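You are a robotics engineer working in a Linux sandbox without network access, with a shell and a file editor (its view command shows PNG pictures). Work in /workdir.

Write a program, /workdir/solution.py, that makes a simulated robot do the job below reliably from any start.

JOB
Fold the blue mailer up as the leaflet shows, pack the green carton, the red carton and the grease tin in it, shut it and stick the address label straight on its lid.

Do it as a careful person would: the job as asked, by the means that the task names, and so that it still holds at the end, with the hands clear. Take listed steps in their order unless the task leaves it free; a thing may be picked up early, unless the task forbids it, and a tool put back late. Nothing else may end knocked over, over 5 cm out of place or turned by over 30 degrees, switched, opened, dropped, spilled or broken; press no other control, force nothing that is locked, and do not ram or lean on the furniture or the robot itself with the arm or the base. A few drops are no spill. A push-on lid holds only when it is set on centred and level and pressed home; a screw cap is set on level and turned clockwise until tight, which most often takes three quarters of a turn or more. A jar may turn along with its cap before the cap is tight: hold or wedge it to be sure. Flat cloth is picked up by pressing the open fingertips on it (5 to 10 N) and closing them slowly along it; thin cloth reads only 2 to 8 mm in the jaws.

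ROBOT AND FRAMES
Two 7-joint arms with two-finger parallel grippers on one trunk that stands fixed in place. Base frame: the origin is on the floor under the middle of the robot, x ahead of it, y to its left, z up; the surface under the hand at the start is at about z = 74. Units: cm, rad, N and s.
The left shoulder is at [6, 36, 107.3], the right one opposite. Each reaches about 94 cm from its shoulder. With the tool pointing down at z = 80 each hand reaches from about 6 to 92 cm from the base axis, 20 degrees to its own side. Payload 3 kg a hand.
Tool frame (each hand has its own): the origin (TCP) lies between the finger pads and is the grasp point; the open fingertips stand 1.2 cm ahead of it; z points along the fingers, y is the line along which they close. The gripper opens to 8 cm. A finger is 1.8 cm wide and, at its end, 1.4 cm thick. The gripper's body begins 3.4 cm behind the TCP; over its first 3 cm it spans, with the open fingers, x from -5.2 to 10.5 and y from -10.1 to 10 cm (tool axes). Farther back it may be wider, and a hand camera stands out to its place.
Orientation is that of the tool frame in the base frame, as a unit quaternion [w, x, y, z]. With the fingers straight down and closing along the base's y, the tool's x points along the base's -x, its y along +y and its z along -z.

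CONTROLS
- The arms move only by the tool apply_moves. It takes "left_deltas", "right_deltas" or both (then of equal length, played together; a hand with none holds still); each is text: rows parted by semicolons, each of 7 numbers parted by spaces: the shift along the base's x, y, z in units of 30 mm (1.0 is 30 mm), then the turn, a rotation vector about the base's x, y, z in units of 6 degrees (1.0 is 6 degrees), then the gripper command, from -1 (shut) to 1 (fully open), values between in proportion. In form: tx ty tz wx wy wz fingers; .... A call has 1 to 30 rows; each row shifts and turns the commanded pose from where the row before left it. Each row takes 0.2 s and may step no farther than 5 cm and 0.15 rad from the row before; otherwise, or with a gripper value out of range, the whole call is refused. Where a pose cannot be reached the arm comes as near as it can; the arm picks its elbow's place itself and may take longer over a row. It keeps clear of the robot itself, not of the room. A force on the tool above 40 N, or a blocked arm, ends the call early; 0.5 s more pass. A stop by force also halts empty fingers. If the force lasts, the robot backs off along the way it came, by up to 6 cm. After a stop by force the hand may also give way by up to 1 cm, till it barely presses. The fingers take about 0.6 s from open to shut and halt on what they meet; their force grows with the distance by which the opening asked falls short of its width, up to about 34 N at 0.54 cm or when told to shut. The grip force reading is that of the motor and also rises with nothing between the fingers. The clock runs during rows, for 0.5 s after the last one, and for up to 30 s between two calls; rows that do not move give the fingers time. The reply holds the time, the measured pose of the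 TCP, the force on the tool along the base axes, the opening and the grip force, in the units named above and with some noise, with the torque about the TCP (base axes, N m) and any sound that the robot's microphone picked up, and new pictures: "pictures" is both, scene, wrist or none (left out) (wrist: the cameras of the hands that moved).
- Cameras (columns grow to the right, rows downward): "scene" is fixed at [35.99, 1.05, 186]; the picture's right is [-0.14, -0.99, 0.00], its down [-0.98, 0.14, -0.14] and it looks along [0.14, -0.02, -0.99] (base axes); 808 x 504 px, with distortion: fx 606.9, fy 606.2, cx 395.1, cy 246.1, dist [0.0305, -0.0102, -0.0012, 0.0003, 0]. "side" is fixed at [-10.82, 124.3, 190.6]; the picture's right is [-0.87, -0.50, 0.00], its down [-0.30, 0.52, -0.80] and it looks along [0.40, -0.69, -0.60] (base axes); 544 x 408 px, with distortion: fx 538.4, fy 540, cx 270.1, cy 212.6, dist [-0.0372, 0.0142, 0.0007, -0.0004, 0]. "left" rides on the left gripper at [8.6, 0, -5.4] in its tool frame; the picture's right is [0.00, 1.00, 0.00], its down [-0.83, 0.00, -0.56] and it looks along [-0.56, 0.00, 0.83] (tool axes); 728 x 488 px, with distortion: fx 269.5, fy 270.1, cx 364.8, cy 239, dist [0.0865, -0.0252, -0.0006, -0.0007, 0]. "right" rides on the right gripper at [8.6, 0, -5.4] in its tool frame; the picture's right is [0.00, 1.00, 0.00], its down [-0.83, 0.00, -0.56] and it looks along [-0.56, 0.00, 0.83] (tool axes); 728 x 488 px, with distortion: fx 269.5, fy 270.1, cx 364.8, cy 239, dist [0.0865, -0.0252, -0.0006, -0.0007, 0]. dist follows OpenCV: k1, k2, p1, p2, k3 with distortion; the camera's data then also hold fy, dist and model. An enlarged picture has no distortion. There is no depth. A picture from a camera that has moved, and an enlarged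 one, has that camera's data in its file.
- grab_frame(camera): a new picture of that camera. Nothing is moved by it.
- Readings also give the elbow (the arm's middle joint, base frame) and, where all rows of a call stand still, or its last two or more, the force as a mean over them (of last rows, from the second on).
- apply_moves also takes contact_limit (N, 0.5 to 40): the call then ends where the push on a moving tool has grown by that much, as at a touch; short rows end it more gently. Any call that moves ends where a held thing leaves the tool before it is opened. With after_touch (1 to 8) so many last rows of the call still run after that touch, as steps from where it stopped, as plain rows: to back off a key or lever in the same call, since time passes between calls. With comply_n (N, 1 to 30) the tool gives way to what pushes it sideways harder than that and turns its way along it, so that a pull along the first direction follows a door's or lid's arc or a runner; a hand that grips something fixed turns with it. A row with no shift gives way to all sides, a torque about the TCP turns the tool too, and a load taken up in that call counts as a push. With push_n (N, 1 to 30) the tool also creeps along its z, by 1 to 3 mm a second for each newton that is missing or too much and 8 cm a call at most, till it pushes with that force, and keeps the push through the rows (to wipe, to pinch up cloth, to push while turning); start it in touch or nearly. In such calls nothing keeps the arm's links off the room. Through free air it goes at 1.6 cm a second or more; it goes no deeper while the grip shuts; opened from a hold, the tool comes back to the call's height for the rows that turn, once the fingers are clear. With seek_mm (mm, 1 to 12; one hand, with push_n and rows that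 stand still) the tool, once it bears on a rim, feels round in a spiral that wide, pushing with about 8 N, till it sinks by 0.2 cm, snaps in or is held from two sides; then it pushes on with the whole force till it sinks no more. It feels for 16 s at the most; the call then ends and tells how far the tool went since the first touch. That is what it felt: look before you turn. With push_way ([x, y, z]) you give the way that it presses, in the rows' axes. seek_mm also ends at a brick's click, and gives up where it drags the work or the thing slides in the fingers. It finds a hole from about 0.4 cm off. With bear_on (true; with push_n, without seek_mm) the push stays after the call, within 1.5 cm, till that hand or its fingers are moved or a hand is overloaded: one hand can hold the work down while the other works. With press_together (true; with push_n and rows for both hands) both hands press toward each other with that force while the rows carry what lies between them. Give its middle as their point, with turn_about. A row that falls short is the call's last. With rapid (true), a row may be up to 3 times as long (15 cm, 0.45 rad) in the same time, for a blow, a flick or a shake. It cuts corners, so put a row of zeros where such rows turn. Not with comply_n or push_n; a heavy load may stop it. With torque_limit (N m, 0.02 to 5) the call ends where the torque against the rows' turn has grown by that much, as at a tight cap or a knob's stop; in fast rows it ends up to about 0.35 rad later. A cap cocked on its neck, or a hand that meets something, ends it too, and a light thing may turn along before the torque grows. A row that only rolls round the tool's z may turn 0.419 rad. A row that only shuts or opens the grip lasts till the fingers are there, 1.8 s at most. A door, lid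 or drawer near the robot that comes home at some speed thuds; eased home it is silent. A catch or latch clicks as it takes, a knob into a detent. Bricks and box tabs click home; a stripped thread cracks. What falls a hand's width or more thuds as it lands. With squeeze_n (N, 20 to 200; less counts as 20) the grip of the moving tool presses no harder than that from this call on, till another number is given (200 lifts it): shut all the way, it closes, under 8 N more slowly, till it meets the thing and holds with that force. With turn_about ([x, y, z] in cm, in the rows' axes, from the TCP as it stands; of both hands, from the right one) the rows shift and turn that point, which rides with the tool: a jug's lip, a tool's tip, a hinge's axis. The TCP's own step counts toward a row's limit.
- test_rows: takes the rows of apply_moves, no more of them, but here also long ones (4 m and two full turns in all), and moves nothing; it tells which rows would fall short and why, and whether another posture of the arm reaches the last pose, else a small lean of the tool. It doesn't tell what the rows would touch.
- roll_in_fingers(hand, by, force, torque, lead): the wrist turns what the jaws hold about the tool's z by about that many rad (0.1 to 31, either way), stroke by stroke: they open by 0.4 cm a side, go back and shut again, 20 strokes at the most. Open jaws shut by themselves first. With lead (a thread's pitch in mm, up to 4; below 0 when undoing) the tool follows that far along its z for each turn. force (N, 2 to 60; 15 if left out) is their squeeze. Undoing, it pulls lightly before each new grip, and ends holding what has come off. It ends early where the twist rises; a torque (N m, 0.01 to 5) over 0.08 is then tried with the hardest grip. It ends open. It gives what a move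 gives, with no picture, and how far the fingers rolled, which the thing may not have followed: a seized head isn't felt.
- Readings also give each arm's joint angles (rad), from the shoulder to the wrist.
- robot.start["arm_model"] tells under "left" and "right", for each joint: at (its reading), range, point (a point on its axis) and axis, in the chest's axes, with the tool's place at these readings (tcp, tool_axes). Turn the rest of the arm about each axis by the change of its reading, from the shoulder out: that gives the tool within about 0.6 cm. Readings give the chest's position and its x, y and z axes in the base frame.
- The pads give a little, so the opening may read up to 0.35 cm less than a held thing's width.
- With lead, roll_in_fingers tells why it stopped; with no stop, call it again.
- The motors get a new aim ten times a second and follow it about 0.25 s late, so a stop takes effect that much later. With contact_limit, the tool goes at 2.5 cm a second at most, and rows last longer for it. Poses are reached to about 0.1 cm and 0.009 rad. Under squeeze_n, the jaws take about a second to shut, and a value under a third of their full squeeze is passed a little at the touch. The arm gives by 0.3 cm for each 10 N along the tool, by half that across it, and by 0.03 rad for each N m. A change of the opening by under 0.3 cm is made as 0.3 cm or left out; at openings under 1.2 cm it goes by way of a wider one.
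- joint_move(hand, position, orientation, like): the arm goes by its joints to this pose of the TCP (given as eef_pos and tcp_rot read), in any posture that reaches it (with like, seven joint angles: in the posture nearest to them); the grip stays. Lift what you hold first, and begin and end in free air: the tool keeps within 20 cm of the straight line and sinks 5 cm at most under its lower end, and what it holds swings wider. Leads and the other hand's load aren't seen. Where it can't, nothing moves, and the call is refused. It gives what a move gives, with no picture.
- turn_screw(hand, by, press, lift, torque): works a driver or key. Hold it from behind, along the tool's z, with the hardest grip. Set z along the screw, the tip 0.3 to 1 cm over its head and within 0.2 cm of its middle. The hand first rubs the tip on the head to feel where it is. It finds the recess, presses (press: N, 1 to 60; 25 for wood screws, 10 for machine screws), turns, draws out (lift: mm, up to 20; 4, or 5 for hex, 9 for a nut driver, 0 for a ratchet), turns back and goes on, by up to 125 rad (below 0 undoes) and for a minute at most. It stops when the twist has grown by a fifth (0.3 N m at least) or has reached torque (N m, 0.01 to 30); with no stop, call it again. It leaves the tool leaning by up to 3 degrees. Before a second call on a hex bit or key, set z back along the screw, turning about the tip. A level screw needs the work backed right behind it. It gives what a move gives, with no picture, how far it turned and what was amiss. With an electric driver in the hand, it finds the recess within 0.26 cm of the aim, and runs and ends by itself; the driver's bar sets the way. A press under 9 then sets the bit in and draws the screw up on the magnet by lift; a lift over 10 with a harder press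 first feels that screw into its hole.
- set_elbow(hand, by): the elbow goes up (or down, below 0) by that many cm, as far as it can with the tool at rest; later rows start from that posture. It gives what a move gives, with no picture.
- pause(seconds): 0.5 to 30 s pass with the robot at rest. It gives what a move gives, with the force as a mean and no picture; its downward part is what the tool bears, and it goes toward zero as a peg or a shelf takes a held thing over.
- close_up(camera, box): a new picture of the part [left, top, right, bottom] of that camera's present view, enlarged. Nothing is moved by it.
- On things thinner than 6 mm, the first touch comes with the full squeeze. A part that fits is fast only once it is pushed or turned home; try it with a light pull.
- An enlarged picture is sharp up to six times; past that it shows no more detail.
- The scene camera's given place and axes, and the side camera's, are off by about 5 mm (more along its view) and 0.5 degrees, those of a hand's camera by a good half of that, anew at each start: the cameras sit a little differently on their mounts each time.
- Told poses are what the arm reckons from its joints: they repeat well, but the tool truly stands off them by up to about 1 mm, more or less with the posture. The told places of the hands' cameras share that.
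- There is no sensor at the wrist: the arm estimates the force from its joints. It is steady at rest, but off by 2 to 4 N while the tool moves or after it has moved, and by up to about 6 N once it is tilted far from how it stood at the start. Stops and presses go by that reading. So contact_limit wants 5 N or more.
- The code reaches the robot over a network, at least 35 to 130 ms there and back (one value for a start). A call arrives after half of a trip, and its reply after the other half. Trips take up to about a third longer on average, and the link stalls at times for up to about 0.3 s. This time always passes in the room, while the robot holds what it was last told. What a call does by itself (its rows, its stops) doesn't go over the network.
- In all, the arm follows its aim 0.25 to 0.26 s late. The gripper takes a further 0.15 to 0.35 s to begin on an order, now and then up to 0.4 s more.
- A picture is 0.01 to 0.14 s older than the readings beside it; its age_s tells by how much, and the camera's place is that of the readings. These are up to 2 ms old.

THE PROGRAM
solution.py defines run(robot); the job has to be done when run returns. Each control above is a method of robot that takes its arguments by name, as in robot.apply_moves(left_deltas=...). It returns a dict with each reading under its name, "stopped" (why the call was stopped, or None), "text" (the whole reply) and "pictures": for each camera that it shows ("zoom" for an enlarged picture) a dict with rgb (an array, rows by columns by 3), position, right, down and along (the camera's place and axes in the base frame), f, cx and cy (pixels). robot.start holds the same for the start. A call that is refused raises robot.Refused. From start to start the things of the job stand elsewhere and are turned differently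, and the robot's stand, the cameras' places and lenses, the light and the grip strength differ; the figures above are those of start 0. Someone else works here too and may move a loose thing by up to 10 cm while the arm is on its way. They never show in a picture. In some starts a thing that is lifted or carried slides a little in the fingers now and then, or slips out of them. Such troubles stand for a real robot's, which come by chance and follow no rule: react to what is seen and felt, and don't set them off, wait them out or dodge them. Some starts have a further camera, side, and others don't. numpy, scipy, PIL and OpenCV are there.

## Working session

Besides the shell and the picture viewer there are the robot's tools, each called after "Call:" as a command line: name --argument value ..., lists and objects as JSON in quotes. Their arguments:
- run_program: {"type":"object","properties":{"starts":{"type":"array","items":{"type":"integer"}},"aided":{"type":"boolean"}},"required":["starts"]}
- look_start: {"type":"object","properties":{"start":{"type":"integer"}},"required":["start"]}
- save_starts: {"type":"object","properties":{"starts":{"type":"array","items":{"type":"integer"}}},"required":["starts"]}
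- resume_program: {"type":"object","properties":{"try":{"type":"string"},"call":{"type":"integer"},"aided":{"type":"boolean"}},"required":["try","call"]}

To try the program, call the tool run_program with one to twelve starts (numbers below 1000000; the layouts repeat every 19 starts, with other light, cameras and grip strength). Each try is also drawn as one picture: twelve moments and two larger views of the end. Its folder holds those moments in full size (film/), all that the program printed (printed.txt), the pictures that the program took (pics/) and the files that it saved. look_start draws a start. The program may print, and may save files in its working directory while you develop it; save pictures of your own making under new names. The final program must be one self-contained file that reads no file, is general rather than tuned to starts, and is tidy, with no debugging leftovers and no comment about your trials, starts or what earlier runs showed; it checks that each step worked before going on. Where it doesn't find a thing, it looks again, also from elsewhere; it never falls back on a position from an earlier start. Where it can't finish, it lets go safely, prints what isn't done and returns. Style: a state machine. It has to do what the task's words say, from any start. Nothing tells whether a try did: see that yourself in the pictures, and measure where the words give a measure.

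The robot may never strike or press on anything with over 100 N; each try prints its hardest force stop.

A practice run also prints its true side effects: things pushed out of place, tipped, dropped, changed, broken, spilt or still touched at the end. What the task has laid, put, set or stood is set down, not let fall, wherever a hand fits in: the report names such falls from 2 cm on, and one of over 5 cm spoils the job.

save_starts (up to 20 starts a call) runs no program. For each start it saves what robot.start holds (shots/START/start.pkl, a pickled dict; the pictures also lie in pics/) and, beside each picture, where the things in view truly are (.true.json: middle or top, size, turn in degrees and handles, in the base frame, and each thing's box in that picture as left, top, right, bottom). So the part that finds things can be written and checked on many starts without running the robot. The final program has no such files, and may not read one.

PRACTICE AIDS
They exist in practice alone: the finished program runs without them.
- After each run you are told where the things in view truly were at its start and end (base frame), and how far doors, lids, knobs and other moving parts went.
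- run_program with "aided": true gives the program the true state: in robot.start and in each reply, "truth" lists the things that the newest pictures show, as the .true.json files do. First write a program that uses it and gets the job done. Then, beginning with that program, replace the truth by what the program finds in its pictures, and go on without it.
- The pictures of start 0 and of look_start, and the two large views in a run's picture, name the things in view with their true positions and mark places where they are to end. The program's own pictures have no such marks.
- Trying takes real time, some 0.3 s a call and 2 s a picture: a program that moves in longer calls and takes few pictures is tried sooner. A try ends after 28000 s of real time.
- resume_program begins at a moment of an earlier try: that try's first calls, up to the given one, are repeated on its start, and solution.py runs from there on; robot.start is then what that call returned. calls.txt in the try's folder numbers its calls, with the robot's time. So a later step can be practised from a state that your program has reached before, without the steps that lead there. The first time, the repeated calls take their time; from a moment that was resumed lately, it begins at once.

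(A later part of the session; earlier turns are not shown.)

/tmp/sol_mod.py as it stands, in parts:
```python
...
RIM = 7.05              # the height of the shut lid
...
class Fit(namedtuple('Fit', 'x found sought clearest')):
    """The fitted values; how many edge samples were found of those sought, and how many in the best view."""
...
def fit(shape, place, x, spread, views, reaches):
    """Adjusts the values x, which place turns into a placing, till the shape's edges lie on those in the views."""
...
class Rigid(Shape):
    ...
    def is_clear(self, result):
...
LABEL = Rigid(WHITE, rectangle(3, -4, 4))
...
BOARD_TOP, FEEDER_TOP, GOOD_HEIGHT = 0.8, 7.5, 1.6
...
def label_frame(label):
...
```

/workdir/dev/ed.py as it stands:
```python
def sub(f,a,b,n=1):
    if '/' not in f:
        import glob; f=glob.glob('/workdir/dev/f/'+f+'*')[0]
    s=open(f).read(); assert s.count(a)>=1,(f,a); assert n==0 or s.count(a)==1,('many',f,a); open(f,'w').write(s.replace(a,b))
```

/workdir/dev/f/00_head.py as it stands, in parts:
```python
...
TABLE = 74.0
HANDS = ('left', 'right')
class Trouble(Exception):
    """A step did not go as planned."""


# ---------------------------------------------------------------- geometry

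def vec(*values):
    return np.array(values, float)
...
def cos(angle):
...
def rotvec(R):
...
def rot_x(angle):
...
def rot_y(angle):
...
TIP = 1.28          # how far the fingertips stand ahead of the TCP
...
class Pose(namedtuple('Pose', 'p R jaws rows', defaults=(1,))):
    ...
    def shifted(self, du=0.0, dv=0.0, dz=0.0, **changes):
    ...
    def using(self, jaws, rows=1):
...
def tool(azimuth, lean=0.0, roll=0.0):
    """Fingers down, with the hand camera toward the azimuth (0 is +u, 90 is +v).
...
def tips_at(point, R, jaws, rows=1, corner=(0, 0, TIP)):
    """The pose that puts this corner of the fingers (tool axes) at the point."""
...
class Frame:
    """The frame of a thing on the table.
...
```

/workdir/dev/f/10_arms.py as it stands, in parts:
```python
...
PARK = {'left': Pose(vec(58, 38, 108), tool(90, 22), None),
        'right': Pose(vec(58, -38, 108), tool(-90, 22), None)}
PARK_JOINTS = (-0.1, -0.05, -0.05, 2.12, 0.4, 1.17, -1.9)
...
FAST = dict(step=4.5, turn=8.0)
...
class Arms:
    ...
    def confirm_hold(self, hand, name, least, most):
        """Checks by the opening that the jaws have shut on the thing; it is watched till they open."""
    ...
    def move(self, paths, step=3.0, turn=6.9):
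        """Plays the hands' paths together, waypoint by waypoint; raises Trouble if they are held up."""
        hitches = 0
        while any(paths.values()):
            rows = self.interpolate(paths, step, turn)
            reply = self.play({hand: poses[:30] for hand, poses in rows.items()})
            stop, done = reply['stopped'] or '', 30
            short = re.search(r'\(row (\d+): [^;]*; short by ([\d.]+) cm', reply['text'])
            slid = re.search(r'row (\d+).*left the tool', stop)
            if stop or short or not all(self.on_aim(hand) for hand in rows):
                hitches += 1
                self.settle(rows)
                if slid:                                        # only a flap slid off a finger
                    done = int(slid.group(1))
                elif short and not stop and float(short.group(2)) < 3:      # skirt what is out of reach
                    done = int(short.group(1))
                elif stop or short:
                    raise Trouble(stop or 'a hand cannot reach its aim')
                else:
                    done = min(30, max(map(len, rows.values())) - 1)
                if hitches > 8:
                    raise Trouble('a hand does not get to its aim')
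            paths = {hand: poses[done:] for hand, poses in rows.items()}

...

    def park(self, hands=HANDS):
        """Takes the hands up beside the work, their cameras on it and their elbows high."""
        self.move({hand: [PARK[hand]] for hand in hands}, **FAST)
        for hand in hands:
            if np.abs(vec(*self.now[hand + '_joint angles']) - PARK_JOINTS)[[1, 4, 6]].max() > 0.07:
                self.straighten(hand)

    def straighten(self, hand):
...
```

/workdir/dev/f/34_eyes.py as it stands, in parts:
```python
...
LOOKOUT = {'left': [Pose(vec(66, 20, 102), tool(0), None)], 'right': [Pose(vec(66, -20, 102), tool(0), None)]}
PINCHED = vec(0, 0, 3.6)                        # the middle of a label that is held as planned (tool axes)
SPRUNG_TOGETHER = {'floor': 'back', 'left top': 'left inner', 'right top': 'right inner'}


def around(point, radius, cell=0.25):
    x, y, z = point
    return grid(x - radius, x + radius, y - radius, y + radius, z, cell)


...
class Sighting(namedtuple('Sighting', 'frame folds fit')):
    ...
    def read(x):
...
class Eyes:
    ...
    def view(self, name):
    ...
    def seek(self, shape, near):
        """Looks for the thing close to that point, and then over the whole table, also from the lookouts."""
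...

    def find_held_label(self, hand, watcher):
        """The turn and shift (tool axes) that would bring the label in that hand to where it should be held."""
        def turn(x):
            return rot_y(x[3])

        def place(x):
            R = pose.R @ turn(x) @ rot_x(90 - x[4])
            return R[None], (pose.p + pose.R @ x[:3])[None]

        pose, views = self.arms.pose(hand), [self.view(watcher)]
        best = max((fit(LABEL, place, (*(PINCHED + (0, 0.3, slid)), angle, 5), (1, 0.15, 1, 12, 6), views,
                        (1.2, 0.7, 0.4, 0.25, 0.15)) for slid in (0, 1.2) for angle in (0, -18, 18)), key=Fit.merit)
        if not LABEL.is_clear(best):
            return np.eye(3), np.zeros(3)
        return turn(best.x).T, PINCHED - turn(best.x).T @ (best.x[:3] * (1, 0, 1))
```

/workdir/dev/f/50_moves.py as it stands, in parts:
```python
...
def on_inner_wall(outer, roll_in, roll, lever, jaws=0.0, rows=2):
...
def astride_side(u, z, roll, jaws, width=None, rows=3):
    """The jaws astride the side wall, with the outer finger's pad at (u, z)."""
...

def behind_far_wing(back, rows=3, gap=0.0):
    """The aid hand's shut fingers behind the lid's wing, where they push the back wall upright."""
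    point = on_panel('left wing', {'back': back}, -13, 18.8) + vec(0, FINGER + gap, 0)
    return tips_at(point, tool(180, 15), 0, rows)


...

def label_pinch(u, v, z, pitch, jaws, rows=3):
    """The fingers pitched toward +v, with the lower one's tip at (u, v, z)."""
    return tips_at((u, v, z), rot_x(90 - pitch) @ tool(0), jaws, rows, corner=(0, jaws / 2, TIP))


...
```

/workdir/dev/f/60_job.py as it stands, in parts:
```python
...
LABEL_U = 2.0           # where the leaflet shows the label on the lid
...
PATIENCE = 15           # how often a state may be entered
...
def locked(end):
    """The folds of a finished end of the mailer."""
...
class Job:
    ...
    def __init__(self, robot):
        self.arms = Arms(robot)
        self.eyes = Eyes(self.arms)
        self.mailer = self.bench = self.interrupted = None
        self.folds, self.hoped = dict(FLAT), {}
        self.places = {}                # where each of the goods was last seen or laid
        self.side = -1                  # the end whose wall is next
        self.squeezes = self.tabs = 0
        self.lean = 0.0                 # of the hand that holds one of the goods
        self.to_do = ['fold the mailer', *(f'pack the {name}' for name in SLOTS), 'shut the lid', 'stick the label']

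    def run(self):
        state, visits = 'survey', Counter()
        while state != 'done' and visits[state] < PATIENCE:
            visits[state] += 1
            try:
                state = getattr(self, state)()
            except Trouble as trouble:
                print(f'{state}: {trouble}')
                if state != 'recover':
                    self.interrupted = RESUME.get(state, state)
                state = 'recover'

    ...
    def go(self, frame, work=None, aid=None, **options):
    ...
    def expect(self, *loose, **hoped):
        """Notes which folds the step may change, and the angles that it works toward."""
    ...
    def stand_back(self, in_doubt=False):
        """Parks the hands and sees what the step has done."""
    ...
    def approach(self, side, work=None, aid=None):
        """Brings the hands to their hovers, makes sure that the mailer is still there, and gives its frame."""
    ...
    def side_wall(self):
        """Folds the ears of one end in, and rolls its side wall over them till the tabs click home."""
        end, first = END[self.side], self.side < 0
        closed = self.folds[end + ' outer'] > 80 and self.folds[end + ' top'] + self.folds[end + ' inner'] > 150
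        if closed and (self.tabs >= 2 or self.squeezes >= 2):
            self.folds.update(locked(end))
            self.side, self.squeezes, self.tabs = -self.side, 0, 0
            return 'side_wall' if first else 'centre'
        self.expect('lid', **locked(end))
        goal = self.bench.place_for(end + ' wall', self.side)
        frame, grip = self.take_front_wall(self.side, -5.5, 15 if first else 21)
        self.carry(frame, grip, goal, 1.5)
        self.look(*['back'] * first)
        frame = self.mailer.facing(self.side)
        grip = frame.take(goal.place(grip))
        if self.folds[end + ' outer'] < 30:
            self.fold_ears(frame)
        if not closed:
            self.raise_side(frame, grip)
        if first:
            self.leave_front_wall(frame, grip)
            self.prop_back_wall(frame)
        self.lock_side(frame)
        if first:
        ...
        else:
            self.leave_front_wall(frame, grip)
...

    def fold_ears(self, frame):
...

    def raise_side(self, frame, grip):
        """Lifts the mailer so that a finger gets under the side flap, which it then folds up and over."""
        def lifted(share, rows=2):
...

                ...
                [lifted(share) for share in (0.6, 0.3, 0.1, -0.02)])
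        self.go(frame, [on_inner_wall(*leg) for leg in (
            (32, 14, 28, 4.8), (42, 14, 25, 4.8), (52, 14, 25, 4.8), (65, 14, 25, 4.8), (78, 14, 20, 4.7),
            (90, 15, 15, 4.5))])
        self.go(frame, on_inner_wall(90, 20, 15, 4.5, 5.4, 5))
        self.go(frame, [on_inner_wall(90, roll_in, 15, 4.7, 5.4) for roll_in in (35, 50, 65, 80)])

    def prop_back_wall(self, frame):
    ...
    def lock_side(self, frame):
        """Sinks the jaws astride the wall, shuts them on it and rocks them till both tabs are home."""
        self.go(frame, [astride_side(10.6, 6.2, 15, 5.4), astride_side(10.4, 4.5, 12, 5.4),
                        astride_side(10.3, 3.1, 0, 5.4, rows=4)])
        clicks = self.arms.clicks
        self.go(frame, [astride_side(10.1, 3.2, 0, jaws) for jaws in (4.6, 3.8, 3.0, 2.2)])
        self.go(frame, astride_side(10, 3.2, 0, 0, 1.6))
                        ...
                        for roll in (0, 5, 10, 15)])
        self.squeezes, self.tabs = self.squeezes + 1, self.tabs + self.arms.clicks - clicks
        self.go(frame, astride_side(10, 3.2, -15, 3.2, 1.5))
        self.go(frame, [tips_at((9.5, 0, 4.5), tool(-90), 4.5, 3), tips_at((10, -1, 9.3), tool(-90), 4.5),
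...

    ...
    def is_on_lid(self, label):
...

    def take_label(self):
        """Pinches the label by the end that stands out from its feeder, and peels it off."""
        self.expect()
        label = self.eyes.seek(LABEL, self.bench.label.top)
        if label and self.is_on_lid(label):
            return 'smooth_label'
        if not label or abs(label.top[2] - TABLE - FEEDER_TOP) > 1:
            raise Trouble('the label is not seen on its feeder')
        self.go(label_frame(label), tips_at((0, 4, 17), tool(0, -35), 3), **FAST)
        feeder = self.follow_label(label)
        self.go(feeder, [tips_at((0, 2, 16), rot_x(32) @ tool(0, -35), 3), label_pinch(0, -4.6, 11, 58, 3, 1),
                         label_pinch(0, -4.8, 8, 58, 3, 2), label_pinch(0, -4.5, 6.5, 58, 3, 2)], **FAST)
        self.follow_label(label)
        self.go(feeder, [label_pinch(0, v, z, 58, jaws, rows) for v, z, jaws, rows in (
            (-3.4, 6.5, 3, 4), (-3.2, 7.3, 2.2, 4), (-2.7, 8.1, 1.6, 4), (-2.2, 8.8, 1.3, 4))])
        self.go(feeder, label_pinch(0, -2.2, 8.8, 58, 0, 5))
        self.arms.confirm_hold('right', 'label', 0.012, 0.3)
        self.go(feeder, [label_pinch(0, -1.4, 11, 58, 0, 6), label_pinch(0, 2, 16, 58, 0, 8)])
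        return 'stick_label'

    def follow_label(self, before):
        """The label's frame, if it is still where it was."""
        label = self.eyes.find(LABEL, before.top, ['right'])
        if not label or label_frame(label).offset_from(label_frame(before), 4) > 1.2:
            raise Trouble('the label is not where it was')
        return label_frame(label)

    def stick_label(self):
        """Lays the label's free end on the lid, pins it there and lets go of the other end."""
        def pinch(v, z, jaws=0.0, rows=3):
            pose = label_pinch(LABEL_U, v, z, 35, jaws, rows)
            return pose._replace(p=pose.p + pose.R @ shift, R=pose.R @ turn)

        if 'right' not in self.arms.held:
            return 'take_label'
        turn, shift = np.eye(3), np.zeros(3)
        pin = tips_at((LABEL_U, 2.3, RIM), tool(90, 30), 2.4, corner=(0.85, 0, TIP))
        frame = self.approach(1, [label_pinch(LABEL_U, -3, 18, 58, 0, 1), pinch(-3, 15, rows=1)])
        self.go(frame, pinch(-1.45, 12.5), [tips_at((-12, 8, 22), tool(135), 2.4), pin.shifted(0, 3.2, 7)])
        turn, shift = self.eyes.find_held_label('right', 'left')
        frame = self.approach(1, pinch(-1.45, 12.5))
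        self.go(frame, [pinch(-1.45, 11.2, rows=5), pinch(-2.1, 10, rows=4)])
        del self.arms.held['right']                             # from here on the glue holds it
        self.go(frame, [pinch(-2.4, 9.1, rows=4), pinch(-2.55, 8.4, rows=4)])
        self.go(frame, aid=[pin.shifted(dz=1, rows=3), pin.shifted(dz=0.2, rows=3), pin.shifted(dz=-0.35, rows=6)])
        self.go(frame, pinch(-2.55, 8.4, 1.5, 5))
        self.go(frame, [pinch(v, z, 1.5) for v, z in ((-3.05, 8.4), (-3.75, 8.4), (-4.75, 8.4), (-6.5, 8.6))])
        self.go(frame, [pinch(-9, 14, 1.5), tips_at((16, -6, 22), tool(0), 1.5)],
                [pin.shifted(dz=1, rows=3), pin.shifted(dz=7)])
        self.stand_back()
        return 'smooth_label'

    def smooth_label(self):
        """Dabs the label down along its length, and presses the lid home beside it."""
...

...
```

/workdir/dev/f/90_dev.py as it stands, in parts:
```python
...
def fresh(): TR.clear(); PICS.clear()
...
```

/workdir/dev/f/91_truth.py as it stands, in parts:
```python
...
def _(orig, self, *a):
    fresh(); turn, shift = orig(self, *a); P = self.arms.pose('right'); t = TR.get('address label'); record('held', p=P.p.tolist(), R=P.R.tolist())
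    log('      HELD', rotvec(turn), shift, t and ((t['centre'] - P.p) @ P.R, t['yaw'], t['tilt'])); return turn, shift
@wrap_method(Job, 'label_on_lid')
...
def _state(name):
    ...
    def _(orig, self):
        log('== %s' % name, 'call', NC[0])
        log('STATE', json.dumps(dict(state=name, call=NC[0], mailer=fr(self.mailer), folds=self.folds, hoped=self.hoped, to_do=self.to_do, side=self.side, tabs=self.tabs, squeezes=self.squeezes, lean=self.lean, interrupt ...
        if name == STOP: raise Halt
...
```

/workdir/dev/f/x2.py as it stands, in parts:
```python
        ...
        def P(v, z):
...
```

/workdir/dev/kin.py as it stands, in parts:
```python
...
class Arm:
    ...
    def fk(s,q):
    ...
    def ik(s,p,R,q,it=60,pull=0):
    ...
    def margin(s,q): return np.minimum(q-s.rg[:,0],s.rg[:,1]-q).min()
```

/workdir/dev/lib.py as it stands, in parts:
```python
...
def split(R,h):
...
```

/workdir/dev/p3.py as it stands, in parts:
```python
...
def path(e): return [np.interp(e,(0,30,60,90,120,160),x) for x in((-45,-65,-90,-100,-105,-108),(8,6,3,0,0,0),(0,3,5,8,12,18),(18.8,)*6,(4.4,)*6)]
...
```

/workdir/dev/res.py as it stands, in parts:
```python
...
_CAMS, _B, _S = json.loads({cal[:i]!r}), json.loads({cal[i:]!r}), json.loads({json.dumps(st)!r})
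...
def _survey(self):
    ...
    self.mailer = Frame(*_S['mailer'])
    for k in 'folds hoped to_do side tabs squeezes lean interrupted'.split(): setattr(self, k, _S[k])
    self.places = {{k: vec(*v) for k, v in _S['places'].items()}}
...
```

```bash
cd /workdir && cp -r dev/f dev/f_ctx11 && python3 - <<'EOF'
import sys; sys.path.insert(0,'dev')
from ed import sub
sub('00','''    """A step did not go as planned."""
''','''    """A step did not go as planned."""


class OutOfReach(Trouble):
    """An arm cannot follow its path."""
''')
sub('10','''                elif stop or short:
                    raise Trouble(stop or 'a hand cannot reach its aim')
''','''                elif stop:
                    raise Trouble(stop)
                elif short:
                    raise OutOfReach('a hand cannot reach its aim')
''')
sub('10','''raise Trouble('a hand does not get to its aim')''','''raise OutOfReach('a hand does not get to its aim')''')
sub('10','''        self.move({hand: [PARK[hand]] for hand in hands}, **FAST)
        for hand in hands:
            if np.abs(vec(*self.now[hand + '_joint angles']) - PARK_JOINTS)[[1, 4, 6]].max() > 0.07:
                self.straighten(hand)
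''','''        with suppress(OutOfReach):
            self.move({hand: [PARK[hand]] for hand in HANDS}, **FAST)
        for hand in HANDS:
            if np.abs(vec(*self.now[hand + '_joint angles']) - PARK_JOINTS)[[1, 3, 4, 6]].max() > 0.07:
                self.straighten(hand)
''')
sub('10','def park(self, hands=HANDS):','def park(self):')
# side wall
sub('60','''        self.squeezes = self.tabs = 0
        self.lean = 0.0                 # of the hand that holds one of the goods
''','''        self.squeezes = 0               # how often that wall has been pressed home
        self.lean = 0.0                 # of the hand that holds one of the goods or the label
        self.visits = Counter()
''')
sub('60','''        state, visits = 'survey', Counter()
        while state != 'done' and visits[state] < PATIENCE:
            visits[state] += 1
''','''        state = 'survey'
        while state != 'done' and self.visits[state] < PATIENCE:
            self.visits[state] += 1
''')
sub('60','''        closed = self.folds[end + ' outer'] > 80 and self.folds[end + ' top'] + self.folds[end + ' inner'] > 150
        if closed and (self.tabs >= 2 or self.squeezes >= 2):
            self.folds.update(locked(end))
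            self.side, self.squeezes, self.tabs = -self.side, 0, 0
            return 'side_wall' if first else 'centre'
''','''        outer, roll_in = self.folds[end + ' outer'], self.folds[end + ' top'] + self.folds[end + ' inner']
        if outer > 76 and (self.arms.clicks >= 2 or self.squeezes >= 2 and roll_in > 150):
            self.folds.update(locked(end))
            self.side, self.squeezes, self.arms.clicks = -self.side, 0, 0
            return 'side_wall' if first else 'centre'
''')
sub('60','''        if self.folds[end + ' outer'] < 30:
            self.fold_ears(frame)
        if not closed:
            self.raise_side(frame, grip)
        if first:
''','''        if outer < 30:
            self.fold_ears(frame)
            self.get_under_side(frame, grip)
            self.go(frame, side_rolled(32, 14))
        elif roll_in < 80 and outer < 76:                       # it has sprung back half way
            start = on_inner_wall(outer - 25, roll_in, 25, 4.8)
            self.go(frame, [start.shifted(2, 0, 10), start] + side_rolled(outer - 10, roll_in))
        else:
            self.go(frame, side_embraced(outer))
        if first:
''')
sub('60','''    def raise_side(self, frame, grip):
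        """Lifts the mailer so that a finger gets under the side flap, which it then folds up and over."""''','''    def get_under_side(self, frame, grip):
        """Lifts the mailer till a finger gets under the side flap, and sets it down again."""''')
sub('60','''        self.go(frame, [on_inner_wall(*leg) for leg in (
            (32, 14, 28, 4.8), (42, 14, 25, 4.8), (52, 14, 25, 4.8), (65, 14, 25, 4.8), (78, 14, 20, 4.7),
            (90, 15, 15, 4.5))])
        self.go(frame, on_inner_wall(90, 20, 15, 4.5, 5.4, 5))
        self.go(frame, [on_inner_wall(90, roll_in, 15, 4.7, 5.4) for roll_in in (35, 50, 65, 80)])
''','')
sub('60','''        self.go(frame, [astride_side(10.6, 6.2, 15, 5.4), astride_side(10.4, 4.5, 12, 5.4),
                        astride_side(10.3, 3.1, 0, 5.4, rows=4)])
        clicks = self.arms.clicks
''','''        self.go(frame, [astride_side(11.6, 5.6, 15, 7), astride_side(11, 5.5, 15, 6.2), astride_side(10.5, 5.4, 15, 5.4),
                        astride_side(10.4, 4.5, 12, 5.4), astride_side(10.3, 3.1, 0, 5.4, rows=4)])
''')
sub('60','''        self.squeezes, self.tabs = self.squeezes + 1, self.tabs + self.arms.clicks - clicks
''','''        self.squeezes += 1
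''')
sub('50','''def behind_far_wing(''','''def side_rolled(outer, roll_in):
    """A finger behind the inner wall raises the side from these angles and rolls it over, till the jaws span it."""
    up = [on_inner_wall(angle, roll_in, np.interp(angle, (32, 42, 65, 90), (28, 25, 25, 15)), 4.7)
          for angle in np.linspace(outer, 90, 6)]
    over = [on_inner_wall(90, angle, 15, 4.7, 7) for angle in np.linspace(min(roll_in + 6, 80), 80, 5)]
    return up + [over[0].using(7, 6)] + over[1:]


def side_embraced(outer):
    """The jaws come down over a side that is rolled in but leans outward, and bring it upright."""
    start = astride_side(11.6 + 7 * cos(outer), 4.8, 15 + 0.55 * (90 - outer), 8)
    return [start.shifted(dz=9, rows=1), start, astride_side(11.6, 5.6, 15, 7, rows=8)]


def behind_far_wing(''')
# label
sub('50','''def label_pinch(u, v, z, pitch, jaws, rows=3):
    """The fingers pitched toward +v, with the lower one's tip at (u, v, z)."""
    return tips_at((u, v, z), rot_x(90 - pitch) @ tool(0), jaws, rows, corner=(0, jaws / 2, TIP))
''','''def label_pinch(u, v, z, pitch, lean, jaws, rows=3):
    """The fingers pitched toward +v, with the lower one's tip at (u, v, z), and leant in the plane of their pads."""
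    pose = tips_at((u, v, z), rot_x(90 - pitch) @ tool(0), jaws, rows, corner=(0, jaws / 2, TIP))
    return pose._replace(R=pose.R @ rot_y(-lean))
''')
s=open('dev/f/60_job.py').read()
a=s.index("    def take_label(self):"); b=s.index("    def follow_label(")
s=s[:a]+'''    def take_label(self):
        """Pinches the label by the end that stands out from its feeder, and peels it off."""
        def pinch(v, z, jaws, rows):
            return label_pinch(0, v, z, 58, self.lean, jaws, rows)

        self.expect()
        label = self.eyes.seek(LABEL, self.bench.label.top)
        if label and self.is_on_lid(label):
            return 'smooth_label'
        if not label or abs(label.top[2] - TABLE - FEEDER_TOP) > 1:
            raise Trouble('the label is not seen on its feeder')
        # Close to the shoulder the hand has to come in from the side; a failed try takes the other way.
        self.lean = 35.0 * ((label.top[0] < 45.5) == self.visits['take_label'] % 2)
        self.go(label_frame(label), tips_at((0, 4, 17), tool(0, -35), 3), **FAST)
        feeder = self.follow_label(label)
        self.go(feeder, [label_pinch(0, 1, 16, 58, self.lean or -35, 3, 1), pinch(-4.6, 11, 3, 1), pinch(-4.8, 8, 3, 2),
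                         pinch(-4.5, 6.5, 3, 2)], **FAST)
        self.follow_label(label)
        self.go(feeder, [pinch(-3.4, 6.5, 3, 4), pinch(-3.2, 7.3, 2.2, 4), pinch(-2.7, 8.1, 1.6, 4),
                         pinch(-2.2, 8.8, 1.3, 4), pinch(-2.2, 8.8, 0, 5)])
        self.arms.confirm_hold('right', 'label', 0.012, 0.3)
        self.go(feeder, [pinch(-1.4, 11, 0, 6), pinch(2, 16, 0, 8)])
        return 'stick_label'

'''+s[b:]
a=s.index("    def stick_label(self):"); b=s.index("    def smooth_label(")
s=s[:a]+'''    def stick_label(self):
        """Lays the label's free end on the lid, pins it there and lets go of the other end."""
        def pinch(v, z, jaws=0.0, rows=3, pitch=35):
            return label_pinch(LABEL_U - held.aside, v - held.out * cos(35), z, pitch, held.lean, jaws, rows)

        if 'right' not in self.arms.held:
            return 'take_label'
        held = Pinched(self.lean, 0.0, 0.0)
        pin = tips_at((LABEL_U, 2.8, RIM), tool(90, 30), 2.4, corner=(0.85, 0, TIP))
        frame = self.approach(1, [pinch(-3, 18, rows=1, pitch=58), pinch(-3, 15, rows=1)])
        self.go(frame, pinch(-0.9, 12.5), [tips_at((-12, 8, 22), tool(135), 2.4), pin.shifted(0, 2.7, 7)])
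        held = self.eyes.find_held_label('right', 'left', held)
        frame = self.approach(1, pinch(-0.9, 12.5))
        self.go(frame, [pinch(-0.9, 11.2, rows=5), pinch(-1.55, 10, rows=4)])
        del self.arms.held['right']                             # from here on the glue holds it
        self.go(frame, [pinch(-1.85, 9.1, rows=4), pinch(-2, 8.4, rows=4)])
        self.go(frame, aid=[pin.shifted(dz=1, rows=3), pin.shifted(dz=0.2, rows=3), pin.shifted(dz=-0.35, rows=6)])
        self.go(frame, pinch(-2, 8.4, 1.5, 5))
        self.go(frame, [pinch(v, z, 1.5) for v, z in ((-2.5, 8.4), (-3.2, 8.4), (-4.2, 8.4), (-6, 8.6))])
        self.go(frame, [pinch(-9, 14, 1.5), tips_at((16, -6, 22), tool(0), 1.5)],
                [pin.shifted(dz=1, rows=3), pin.shifted(dz=7)])
        self.stand_back()
        return 'smooth_label'

'''+s[b:]
open('dev/f/60_job.py','w').write(s)
s=open('dev/f/34_eyes.py').read()
a=s.index("    def find_held_label(")
s=s[:a]+'''    def find_held_label(self, hand, watcher, planned):
        """How the label lies in that hand, as the other one sees it."""
        def place(x):
            lean, aside, out, sag, droop = x
            R = pose.R @ rot_y(lean)
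            return (R @ rot_x(90 - droop))[None], (pose.p + R @ (aside, sag, LABEL_OUT + out))[None]

        pose, views = self.arms.pose(hand), [self.view(watcher)]
        best = max((fit(LABEL, place, (planned.lean + turn, 0, out, 0.3, 5), (12, 1, 1, 0.15, 6), views,
                        (1.2, 0.7, 0.4, 0.25, 0.15)) for out in (0, 1.2) for turn in (0, -18, 18)), key=Fit.merit)
        return Pinched(*best.x[:3]) if LABEL.is_clear(best) else planned


'''
s=s.replace('''PINCHED = vec(0, 0, 3.6)                        # the middle of a label that is held as planned (tool axes)
''','''LABEL_OUT = 3.6                                 # from the TCP to the middle of a label that is held as planned
''').replace('''def around(point''','''Pinched = namedtuple('Pinched', 'lean aside out')       # a held label: its turn in the jaws, and its middle's offset


def around(point''',1)
open('dev/f/34_eyes.py','w').write(s)
sub('91','''    fresh(); turn, shift = orig(self, *a); P''','''    fresh(); r = orig(self, *a); P''')
sub('91','''rotvec(turn), shift, t and ((t['centre'] - P.p) @ P.R, t['yaw'], t['tilt'])); return turn, shift''','''vec(*r), t and ((t['centre'] - P.p) @ P.R @ rot_y(r.lean), t['yaw'], t['tilt'])); return r''')
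sub('91','tabs=self.tabs, ','clicks=self.arms.clicks, ')
sub('/workdir/dev/res.py',"side tabs squeezes lean interrupted'.split(): setattr(self, k, _S[k])","side squeezes lean interrupted'.split(): setattr(self, k, _S[k])\n    self.arms.clicks = _S.get('clicks', 0)")
EOF
grep -n 'park(' dev/f/[0-6]*.py | grep -v 'park()' ; python3 dev/res.py runs/096_start20 333
```

```text
dev/f/10_arms.py:150:    def park(self):
take_label 333 [55.1, -0.08, -90.69]
```

Call:
resume_program --try "096_start20" --call 333 --aided true

```text
start 20: the program ran to its end; ended at 814 s after 144 calls; force stops 0; side effects: none; picture: runs/099_start20/film.png
truly, at the start (base frame, cm): blue mailer middle [43.3, -1.0, 74.1], turned -92.0 degrees; green carton middle [49.1, 29.9, 75.6], turned -87.0 degrees; blue mailer inside top [43.7, -1.0, 74.3], turned -92.0 degrees; red carton middle [41.3, 29.6, 75.6], turned -87.0 degrees; grease tin middle [33.7, 29.2, 75.6], turned -87.0 degrees; address label middle [39.4, -39.8, 81.5], turned -73.0 degrees; blue mailer left inner wall middle [44.2, 19.8, 74.1], turned to 0.0 degrees (shut 90.0, open 0.0); order board middle [41.1, 29.6, 74.4], turned -87.0 degrees; blue mailer left wall top middle [44.0, 16.0, 74.1], turned to 0.0 degrees (shut 90.0, open 0.0); blue mailer left outer wall middle [43.9, 12.3, 74.1], turned to -0.0 degrees (shut 90.0, open 0.0); blue mailer left back ear middle [52.8, 10.6, 74.1], turned to 0.0 degrees (shut 90.0, open 0.0); blue mailer left lid wing middle [61.8, 9.5, 74.1], turned to 0.0 degrees (shut 90.0, open 0.0); blue mailer right lid wing middle [60.9, -13.0, 74.1], turned to 0.0 degrees (shut 90.0, open 0.0); blue mailer left front ear middle [34.9, 11.3, 74.1], turned to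 -0.0 degrees (shut 90.0, open 0.0); blue mailer right back ear middle [51.8, -13.4, 74.1], turned to 0.0 degrees (shut 90.0, open 0.0); blue mailer lid middle [61.3, -1.8, 74.1], turned to -0.0 degrees (shut 90.0, open 0.0)
truly, at the end (base frame, cm): blue mailer middle [55.2, -0.2, 74.1], turned -90.0 degrees; green carton middle [55.9, -3.1, 75.1], turned -1.0 degrees; blue mailer inside top [55.6, -0.2, 74.3], turned -90.0 degrees; red carton middle [56.1, 2.8, 75.1], turned -1.0 degrees; grease tin middle [55.4, -0.2, 76.7], turned 92.0 degrees; address label middle [55.1, -2.2, 81.0], turned -90.0 degrees; label feeder middle [43.5, -38.6, 77.7], turned -73.0 degrees; orange towel middle [59.7, 51.0, 75.9], its own corners [[56.8, 46.2, 74.3], [51.1, 54.6, 74.3], [54.7, 55.9, 78.0], [72.1, 42.6, 74.3]], 36% lying open; order board middle [41.1, 29.6, 74.4], turned -87.0 degrees; blue mailer right wall top middle [55.1, -9.7, 81.1], turned to 81.9 degrees (shut 90.0, open 0.0); blue mailer left wall top middle [55.2, 9.4, 81.1], turned to 80.7 degrees (shut 90.0, open 0.0); teal swim shirt middle [63.7, -62.9, 77.2], its own corners (two of the hem, then the upper outer ends) [[71.6, -62.4, 74.1], [64.4, -63.3, 74.1], [58.8, -53.1, 74.1], [69.2, -70.6, 74.1]], the middle of its top edge [55.3, -60.7, 74.5], 21% lying open; blue mailer right outer wall middle [55.1, -10.0, 77.6], turned to 89.7 degrees (shut 90.0, open 0.0); blue mailer right back ear middle [58.2, -9.7, 77.4], turned to 89.5 degrees (shut 90.0, open 0.0); blue mailer left outer wall middle [55.2, 9.7, 77.6], turned to 89.7 degrees (shut 90.0, open 0.0); blue mailer right inner wall middle [55.1, -9.3, 77.8], turned to 97.4 degrees (shut 90.0, open 0.0)
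truly, parts that move: blue mailer left inner wall turns from 90 (shut) to 0 (open) degrees: 0 at the start, 0 to 110.2 on the way, 98.6 at the end; blue mailer left wall top turns from 90 (shut) to 0 (open) degrees: 0 at the start, -0.6 to 91.8 on the way, 80.7 at the end; blue mailer left outer wall turns from 90 (shut) to 0 (open) degrees: -0 at the start, -0 to 90.4 on the way, 89.7 at the end; blue mailer left back ear turns from 90 (shut) to 0 (open) degrees: 0 at the start, -3 to 140.5 on the way, 89.5 at the end; blue mailer left lid wing turns from 90 (shut) to 0 (open) degrees: 0 at the start, 0 to 159.6 on the way, 94.3 at the end; blue mailer right lid wing turns from 90 (shut) to 0 (open) degrees: 0 at the start, 0 to 157.7 on the way, 92.4 at the end; blue mailer left front ear turns from 90 (shut) to 0 (open) degrees: -0 at the start, -21 to 131.3 on the way, 89.5 at the end; blue mailer right back ear turns from 90 (shut) to 0 (open) degrees: 0 at the start, -1.2 to 141 on the way, 89.5 at the end
take_label: the label is not where it was
take_label: a hand cannot reach its aim
stick_label: a hand does not get to its aim
```

```bash
cd /workdir && grep -v '^STATE\|^CAL' runs/099_start20/log.txt | cut -c1-250 | head -90
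```

```text
== take_label call 1
      FIND address label 3 (array([ 39.29, -39.87,  81.61]), np.float64(-73.3)) ([39.4, -39.8, 81.5], -73.0, 0)
#5 t=660 take_label:1683 | r e0.05 F0,1,0 o2.97 el6,-35 
      FIND address label 2 (array([ 39.29, -39.86,  81.67]), np.float64(-73.3)) ([39.4, -39.8, 81.5], -73.0, 0)
#8 t=664 take_label:1685 | r e0.04 F-1,-1,1 o2.97 el0,-59 
      FIND address label 2 None ([39.4, -39.8, 81.5], -73.0, 0)
TROUBLE the label is not where it was
== recover call 10
#11 t=666 withdraw:1782 | r e0.00 F-1,-1,0 o4.97 el0,-59 
#12 t=668 withdraw:1782 | r e0.15 F-2,0,-1 o4.97 el-3,-57 
#13 t=670 withdraw:1782 | r e0.14 F-1,-2,-1 o4.97 el-15,-48 
#14 t=672 withdraw:1785 | l e0.15 F0,3,2 o6.48 el12,37 | r e0.09 F-1,0,1 o4.97 el11,-39 
#15 t=675 joint_move | r e0.03 F-1,-1,1 o4.97 el12,-37 
   straighten right [ 0.9  -0.11 -1.03  2.13  0.31  1.14 -1.84] [-0.04 -0.05 -0.12  2.12  0.41  1.17 -1.9 ]
#16 t=677 stand_back:1231 | l e0.19 F-2,0,2 o6.48 el12,37 | r e0.05 F-1,-1,1 o4.97 el12,-37 
      LOOK stand_back:1233<recover:1761 [55.08, -0.08, -90.7] d=0.02 s=0.84 ERR=0.06 | 
== take_label call 19
      FIND address label 3 (array([ 39.31, -39.86,  81.6 ]), np.float64(-73.1)) ([39.4, -39.8, 81.5], -73.0, 0)
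#23 t=681 take_label:1683 | r e0.07 F0,1,1 o2.97 el6,-32 
      FIND address label 2 (array([ 39.28, -39.85,  81.7 ]), np.float64(-73.3)) ([39.4, -39.8, 81.5], -73.0, 0)
#26 t=684 take_label:1685 | r e3.95 F-2,-1,0 o2.97 el4,-52  ached as far as the arm can: row 10 (row 10: the arm would meet the robot's body; short by 0.9 cm and 0.0 rad)
#27 t=685 take_label:1685 | r e3.94 F-2,-1,0 o2.97 el4,-52  roached as far as the arm can: row 1 (row 1: the arm would meet the robot's body; short by 2.4 cm and 0.0 rad)
#28 t=686 take_label:1685 | r e3.94 F-2,-1,0 o2.97 el4,-52  roached as far as the arm can: row 1 (row 1: the arm would meet the robot's body; short by 3.2 cm and 0.0 rad)
TROUBLE a hand cannot reach its aim
== recover call 28
#29 t=688 withdraw:1782 | r e0.00 F-2,-1,0 o4.97 el4,-52 
#30 t=688 withdraw:1782 | r e3.00 F-2,-1,0 o4.97 el4,-52  roached as far as the arm can: row 1 (row 1: the arm would meet the robot's body; short by 1.0 cm and 0.0 rad)
#31 t=689 withdraw:1782 | r e3.00 F-2,-1,0 o4.97 el4,-52  roached as far as the arm can: row 1 (row 1: the arm would meet the robot's body; short by 2.0 cm and 0.0 rad)
#32 t=690 withdraw:1782 | r e3.00 F-1,-1,0 o4.97 el4,-52  roached as far as the arm can: row 1 (row 1: the arm would meet the robot's body; short by 1.5 cm and 0.0 rad)
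#33 t=691 withdraw:1782 | r e3.00 F-1,-1,0 o4.97 el4,-52  roached as far as the arm can: row 1 (row 1: the arm would meet the robot's body; short by 1.5 cm and 0.0 rad)
#34 t=692 withdraw:1782 | r e3.00 F-2,-1,0 o4.97 el4,-52  roached as far as the arm can: row 1 (row 1: the arm would meet the robot's body; short by 1.5 cm and 0.0 rad)
#35 t=692 withdraw:1782 | r e3.00 F-2,-1,0 o4.97 el4,-52  roached as far as the arm can: row 1 (row 1: the arm would meet the robot's body; short by 1.5 cm and 0.0 rad)
#36 t=693 withdraw:1782 | r e3.00 F-2,-1,0 o4.97 el4,-52  roached as far as the arm can: row 1 (row 1: the arm would meet the robot's body; short by 1.5 cm and 0.0 rad)
#37 t=694 withdraw:1782 | r e3.00 F-2,-1,0 o4.97 el4,-52  roached as far as the arm can: row 1 (row 1: the arm would meet the robot's body; short by 1.5 cm and 0.0 rad)
#38 t=695 withdraw:1782 | r e3.00 F-2,-1,0 o4.97 el4,-52  roached as far as the arm can: row 1 (row 1: the arm would meet the robot's body; short by 1.5 cm and 0.0 rad)
#39 t=697 withdraw:1782 | r e0.07 F-2,0,-2 o4.97 el-5,-37 
#40 t=698 withdraw:1785 | l e0.07 F-1,1,0 o6.48 el12,37 | r e22.42 F-3,-1,0 o4.97 el1,-41  far as the arm can: row 2 (row 2: joint 5, 6 at its end (1 is at the shoulder); short by 1.8 cm and 0.052 rad)
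#41 t=699 withdraw:1785 | l e0.07 F0,1,1 o6.48 el12,37 | r e22.07 F-2,-1,-1 o4.97 el2,-41   far as the arm can: row 1 (row 1: joint 5, 6 at its end (1 is at the shoulder); short by 2.6 cm and 0.07 rad)
#42 t=700 withdraw:1785 | l e0.18 F0,0,1 o6.48 el12,37 | r e21.74 F-2,0,0 o4.97 el2,-41   far as the arm can: row 1 (row 1: joint 5, 6 at its end (1 is at the shoulder); short by 2.5 cm and 0.07 rad)
#43 t=700 withdraw:1785 | l e0.10 F0,0,1 o6.48 el12,37 | r e21.46 F-3,-1,0 o4.97 el2,-41   far as the arm can: row 1 (row 1: joint 5, 6 at its end (1 is at the shoulder); short by 2.3 cm and 0.07 rad)
#44 t=701 withdraw:1785 | l e0.10 F-1,-1,2 o6.48 el12,37 | r e21.14 F-1,-1,0 o4.97 el3,-41   far as the arm can: row 1 (row 1: joint 5, 6 at its end (1 is at the shoulder); short by 2.2 cm and 0.07 rad)
#45 t=702 withdraw:1785 | l e0.12 F-1,0,2 o6.48 el12,37 | r e20.89 F-2,-1,1 o4.97 el3,-41  far as the arm can: row 1 (row 1: joint 5, 6 at its end (1 is at the shoulder); short by 2.1 cm and 0.052 rad)
#46 t=703 withdraw:1785 | l e0.11 F-1,0,2 o6.48 el12,37 | r e20.69 F-1,0,1 o4.97 el3,-41  far as the arm can: row 1 (row 1: joint 5, 6 at its end (1 is at the shoulder); short by 4.2 cm and 0.122 rad)
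#47 t=708 joint_move | r e20.70 F0,-2,0 o4.97 el12,-37 
   straighten right [ 0.28 -0.33 -0.63  2.54 -2.86 -0.57  0.8 ] [ 0.01 -0.06 -0.16  2.12  0.4   1.17 -1.9 ]
#48 t=709 stand_back:1231 | l e0.04 F0,2,3 o6.48 el12,37 | r e0.09 F-1,0,1 o4.97 el12,-37 
      LOOK stand_back:1233<recover:1761 [55.09, -0.1, -90.67] d=0.02 s=0.84 ERR=0.07 | 
== take_label call 51
      FIND address label 3 (array([ 39.32, -39.86,  81.6 ]), np.float64(-73.0)) ([39.4, -39.8, 81.5], -73.0, 0)
#55 t=712 take_label:1683 | r e0.09 F0,2,1 o2.97 el6,-32 
      FIND address label 2 (array([ 39.29, -39.86,  81.7 ]), np.float64(-73.3)) ([39.4, -39.8, 81.5], -73.0, 0)
#58 t=716 take_label:1685 | r e0.09 F-2,-1,0 o2.97 el3,-57 
      FIND address label 2 (array([ 39.32, -39.95,  81.57]), np.float64(-73.4)) ([39.4, -39.8, 81.5], -73.0, 0)
#61 t=722 take_label:1688 | r e0.07 F-3,0,9 o0.03 el2,-56 
#62 t=725 take_label:1691 | r e0.04 F-3,-2,-1 o0.03 el0,-53 
== stick_label call 62
#63 t=728 approach:1239 | r e0.19 F-2,-2,-1 o0.03 el6,-13 
      LOOK approach:1240<stick_label:1710 [55.07, -0.15, -90.56] d=0.07 s=0.68 ERR=0.12 | 
#67 t=733 stick_label:1711 | l e0.13 F0,2,2 o2.46 el31,21 | r e0.06 F-3,-3,-1 o0.03 el3,-7 
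      HELD [35.19  0.03  0.44] (array([0.01, 0.19, 4.08]), -90.0, 40)
#69 t=734 approach:1239 | r e0.06 F-2,-3,-1 o0.03 el3,-7 
      LOOK approach:1240<stick_label:1713 [55.01, -0.1, -90.79] d=0.12 s=0.58 ERR=0.14 | 
#73 t=736 stick_label:1714 | r e2.01 F-2,-3,0 o0.03 el2,-6  d as far as the arm can: row 4 (row 4: joint 5 at its end (1 is at the shoulder); short by 0.3 cm and 0.0 rad)
#74 t=738 stick_label:1714 | r e1.92 F-2,-1,-1 o0.03 el2,-6  d as far as the arm can: row 1 (row 1: joint 5 at its end (1 is at the shoulder); short by 0.5 cm and 0.0 rad)
#75 t=738 stick_label:1714 | r e1.82 F-2,-1,0 o0.03 el2,-6  as far as the arm can: row 1 (row 1: joint 5 at its end (1 is at the shoulder); short by 0.8 cm and 0.017 rad)
#76 t=739 stick_label:1714 | r e1.72 F-2,-1,-1 o0.03 el2,-6  as far as the arm can: row 1 (row 1: joint 5 at its end (1 is at the shoulder); short by 1.0 cm and 0.017 rad)
#77 t=740 stick_label:1714 | r e1.61 F-2,-1,-1 o0.03 el2,-6  as far as the arm can: row 1 (row 1: joint 5 at its end (1 is at the shoulder); short by 1.3 cm and 0.017 rad)
#78 t=741 stick_label:1714 | r e1.54 F-2,-1,-2 o0.03 el2,-6  as far as the arm can: row 1 (row 1: joint 5 at its end (1 is at the shoulder); short by 1.5 cm and 0.017 rad)
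#79 t=741 stick_label:1716 | r e3.11 F-2,-1,-1 o0.03 el2,-6  d as far as the arm can: row 1 (row 1: joint 5 at its end (1 is at the shoulder); short by 0.5 cm and 0.0 rad)
#80 t=742 stick_label:1716 | r e2.97 F-1,-1,-1 o0.03 el2,-6  d as far as the arm can: row 1 (row 1: joint 5 at its end (1 is at the shoulder); short by 1.1 cm and 0.0 rad)
#81 t=743 stick_label:1716 | r e2.87 F-1,-1,-1 o0.03 el2,-6  as far as the arm can: row 1 (row 1: joint 5 at its end (1 is at the shoulder); short by 1.6 cm and 0.017 rad)
#82 t=744 stick_label:1716 | r e2.78 F-2,-1,-1 o0.03 el2,-6  as far as the arm can: row 1 (row 1: joint 5 at its end (1 is at the shoulder); short by 2.1 cm and 0.017 rad)
#83 t=745 stick_label:1716 | r e2.69 F-2,-1,-1 o0.03 el2,-6  as far as the arm can: row 1 (row 1: joint 5 at its end (1 is at the shoulder); short by 2.1 cm and 0.017 rad)
#84 t=745 stick_label:1716 | r e2.58 F-2,-1,-1 o0.03 el2,-6  as far as the arm can: row 1 (row 1: joint 5 at its end (1 is at the shoulder); short by 2.2 cm and 0.017 rad)
#85 t=746 stick_label:1716 | r e2.50 F-2,-1,-1 o0.03 el3,-6  as far as the arm can: row 1 (row 1: joint 5 at its end (1 is at the shoulder); short by 2.3 cm and 0.035 rad)
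#86 t=747 stick_label:1716 | r e2.50 F-3,-1,-2 o0.03 el3,-7  as far as the arm can: row 1 (row 1: joint 5 at its end (1 is at the shoulder); short by 2.4 cm and 0.017 rad)
#87 t=750 stick_label:1717 | l e0.59 F-3,-1,16 o2.43 el31,21 
#88 t=751 stick_label:1718 | r e1.57 F-3,-1,-2 o1.54 el3,-6  d as far as the arm can: row 2 (row 2: joint 5 at its end (1 is at the shoulder); short by 0.3 cm and 0.0 rad)
#89 t=752 stick_label:1718 | r e1.53 F-3,-1,-1 o1.54 el3,-6  as far as the arm can: row 1 (row 1: joint 5 at its end (1 is at the shoulder); short by 0.8 cm and 0.017 rad)
#90 t=752 stick_label:1718 | r e1.53 F-3,-1,-1 o1.54 el3,-6  as far as the arm can: row 1 (row 1: joint 5 at its end (1 is at the shoulder); short by 1.2 cm and 0.017 rad)
#91 t=753 stick_label:1718 | r e1.53 F-3,-1,-1 o1.54 el3,-6  as far as the arm can: row 1 (row 1: joint 5 at its end (1 is at the shoulder); short by 1.5 cm and 0.035 rad)
#92 t=754 stick_label:1719 | r e4.50 F-3,-1,0 o1.54 el3,-6  as far as the arm can: row 1 (row 1: joint 5 at its end (1 is at the shoulder); short by 0.5 cm and 0.017 rad)
#93 t=755 stick_label:1719 | r e4.51 F-3,-1,0 o1.54 el3,-6  as far as the arm can: row 1 (row 1: joint 5 at its end (1 is at the shoulder); short by 1.1 cm and 0.017 rad)
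#94 t=756 stick_label:1719 | r e4.45 F-3,0,0 o1.54 el3,-6  as far as the arm can: row 1 (row 1: joint 5 at its end (1 is at the shoulder); short by 1.6 cm and 0.035 rad)
#95 t=756 stick_label:1719 | r e4.40 F-3,0,0 o1.54 el3,-6  as far as the arm can: row 1 (row 1: joint 5 at its end (1 is at the shoulder); short by 1.6 cm and 0.035 rad)
#96 t=757 stick_label:1719 | r e4.37 F-3,0,0 o1.54 el3,-6  as far as the arm can: row 1 (row 1: joint 5 at its end (1 is at the shoulder); short by 1.7 cm and 0.035 rad)
#97 t=758 stick_label:1719 | r e4.28 F-2,0,0 o1.54 el3,-6  as far as the arm can: row 1 (row 1: joint 5 at its end (1 is at the shoulder); short by 1.8 cm and 0.035 rad)
#98 t=759 stick_label:1719 | r e4.20 F-3,0,0 o1.54 el2,-6  as far as the arm can: row 1 (row 1: joint 5 at its end (1 is at the shoulder); short by 2.0 cm and 0.035 rad)
#99 t=760 stick_label:1719 | r e4.20 F-3,0,0 o1.54 el2,-6  as far as the arm can: row 1 (row 1: joint 5 at its end (1 is at the shoulder); short by 2.3 cm and 0.035 rad)
#100 t=761 stick_label:1719 | r e4.11 F-3,0,-1 o1.54 el2,-6  as far as the arm can: row 1 (row 1: joint 5 at its end (1 is at the shoulder); short by 2.5 cm and 0.035 rad)
```

```bash
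cd /workdir && grep -h 'stick_label:\|take_label:' runs/096_start{23,28,29,31}/log.txt | grep '^#' | cut -c1-110 | awk 'NR%3==1' | head -24; cat > dev/k8.py <<'EOF'
import sys; sys.path.insert(0,'/workdir/dev')
for f in ('00_head','10_arms','20_card','50_moves'): exec(open('/workdir/dev/f/%s.py'%f).read())
Rot=Rotation
exec(open('/workdir/dev/kin.py').read())
np.set_printoptions(precision=2,suppress=True,linewidth=200)
A=Arm('right'); rng=np.random.default_rng(0)
for lab in ((55,0,-90),(58,0,-90)):
  F=Frame(*lab); print(lab)
  for pitch,lean in ((35,0),(35,20),(35,35),(42,35)):
    P=F.place(label_pinch(2,-3,8.4,pitch,lean,0))
    S=[]
    for k in range(150):
        q=np.array([0,0,0,2.2,0,.3,-1])+rng.normal(0,1,7)*(.8,.7,.9,.2,1.8,.4,1.5)
        q=A.ik(P.p,P.R,np.clip(q,A.rg[:,0]+.1,A.rg[:,1]-.1),50)
        if q is not None: S.append((A.margin(q),q))
    for lo,hi in ((-3,-1.2),(-1.2,1.2),(1.2,3)):
        T=[s for s in S if lo<s[1][4]<hi]
        if T:
            m,q=max(T,key=lambda s:s[0]); _,_,pt,_=A.fk(q)
            print('   ',pitch,lean,len(T),'m %.2f'%m,q,'el',pt[3].round(),'wr',pt[5].round())
EOF
python3 dev/k8.py
```

```text
#342 t=661 take_label:1655 | r e0.03 F2,-2,0 o2.95 el14,-34 
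#349 t=671 take_label:1662 | r e0.11 F2,-1,1 o0.05 el8,-58 
#361 t=686 stick_label:1688 | r e0.09 F2,0,0 o0.05 el33,-40 
#364 t=693 stick_label:1692 | r e0.06 F3,-1,0 o1.54 el34,-40 
#392 t=740 take_label:1655 | r e0.14 F2,1,3 o2.99 el18,-31 
#399 t=750 take_label:1662 | r e0.12 F0,0,3 o0.03 el17,-34 
#411 t=765 stick_label:1688 | r e0.11 F-2,1,2 o0.03 el19,-18 
#414 t=772 stick_label:1692 | r e0.09 F-1,0,-2 o1.55 el19,-18 
#405 t=795 take_label:1655 | r e0.04 F-1,1,-2 o2.96 el22,-34 
#412 t=804 take_label:1662 | r e0.05 F-2,-2,-1 o0.02 el21,-38 
#424 t=820 stick_label:1688 | r e0.04 F-1,-2,-1 o0.02 el20,-22 
#427 t=827 stick_label:1692 | r e0.06 F-1,-1,0 o1.53 el21,-21 
#333 t=645 take_label:1655 | r e0.05 F-2,1,1 o2.96 el20,-34 
#340 t=654 take_label:1662 | r e0.04 F1,1,0 o0.03 el19,-53 
#352 t=670 stick_label:1688 | r e0.03 F-1,0,0 o0.03 el10,-9 
#355 t=677 stick_label:1692 | r e0.03 F-1,0,-2 o1.53 el11,-9 
(55, 0, -90)
    35 0 62 m 0.79 [ 1.37  0.53 -0.64  2.24 -2.03  0.45  1.27] el [ 15. -16. 131.] wr [ 39.  -5. 102.]
    35 0 16 m 0.21 [ 1.89  1.07 -0.97  2.44  0.36 -0.37 -0.54] el [  3.  -5. 118.] wr [ 31. -10.  91.]
    35 0 28 m 0.45 [-1.15 -1.27  2.13  2.07  2.38 -0.02 -2.39] el [ -1.  -4. 112.] wr [31.  4. 90.]
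    35 20 23 m 0.17 [-0.28  0.64  0.89  2.36 -2.69  0.79  1.1 ] el [ 30. -36. 130.] wr [ 41. -13. 100.]
    35 20 25 m 0.10 [-0.91 -1.6   1.95  2.3   2.76  0.57 -2.47] el [ -7.  -6. 103.] wr [30. -3. 91.]
    42 35 19 m 0.06 [-0.95  1.65  1.21  2.35 -2.8   0.74  0.1 ] el [ 30. -57. 102.] wr [ 43. -21.  92.]
    42 35 8 m 0.07 [ 1.94  1.03 -1.14  2.38  2.8   0.82 -3.08] el [  2.  -6. 121.] wr [34. -7. 98.]
(58, 0, -90)
    35 0 53 m 0.81 [ 1.29  0.57 -0.62  2.16 -2.05  0.41  1.25] el [ 17. -15. 130.] wr [ 42.  -5. 102.]
    35 0 21 m 0.21 [ 1.84  1.14 -1.07  2.39  0.   -0.36 -0.23] el [  5.  -5. 117.] wr [ 36. -11.  93.]
    35 0 28 m 0.44 [ 1.92  1.29 -1.02  2.01  2.34 -0.   -2.38] el [  2.  -4. 112.] wr [34.  4. 90.]
    35 20 28 m 0.15 [-0.37  0.75  0.94  2.29 -2.71  0.78  0.98] el [ 32. -39. 127.] wr [ 44. -14.  99.]
    35 20 23 m 0.11 [-1.01 -1.6   1.93  2.23  2.76  0.59 -2.5 ] el [ -4.  -5. 103.] wr [33. -2. 91.]
    42 35 34 m 0.10 [ 2.23 -1.63 -1.92  2.26 -2.76  0.68  0.09] el [ 31. -56. 103.] wr [ 46. -21.  92.]
    42 35 20 m 0.11 [ 1.73  0.88 -1.04  2.29  2.75  0.76 -3.25] el [  9.  -8. 124.] wr [38. -7. 99.]
```

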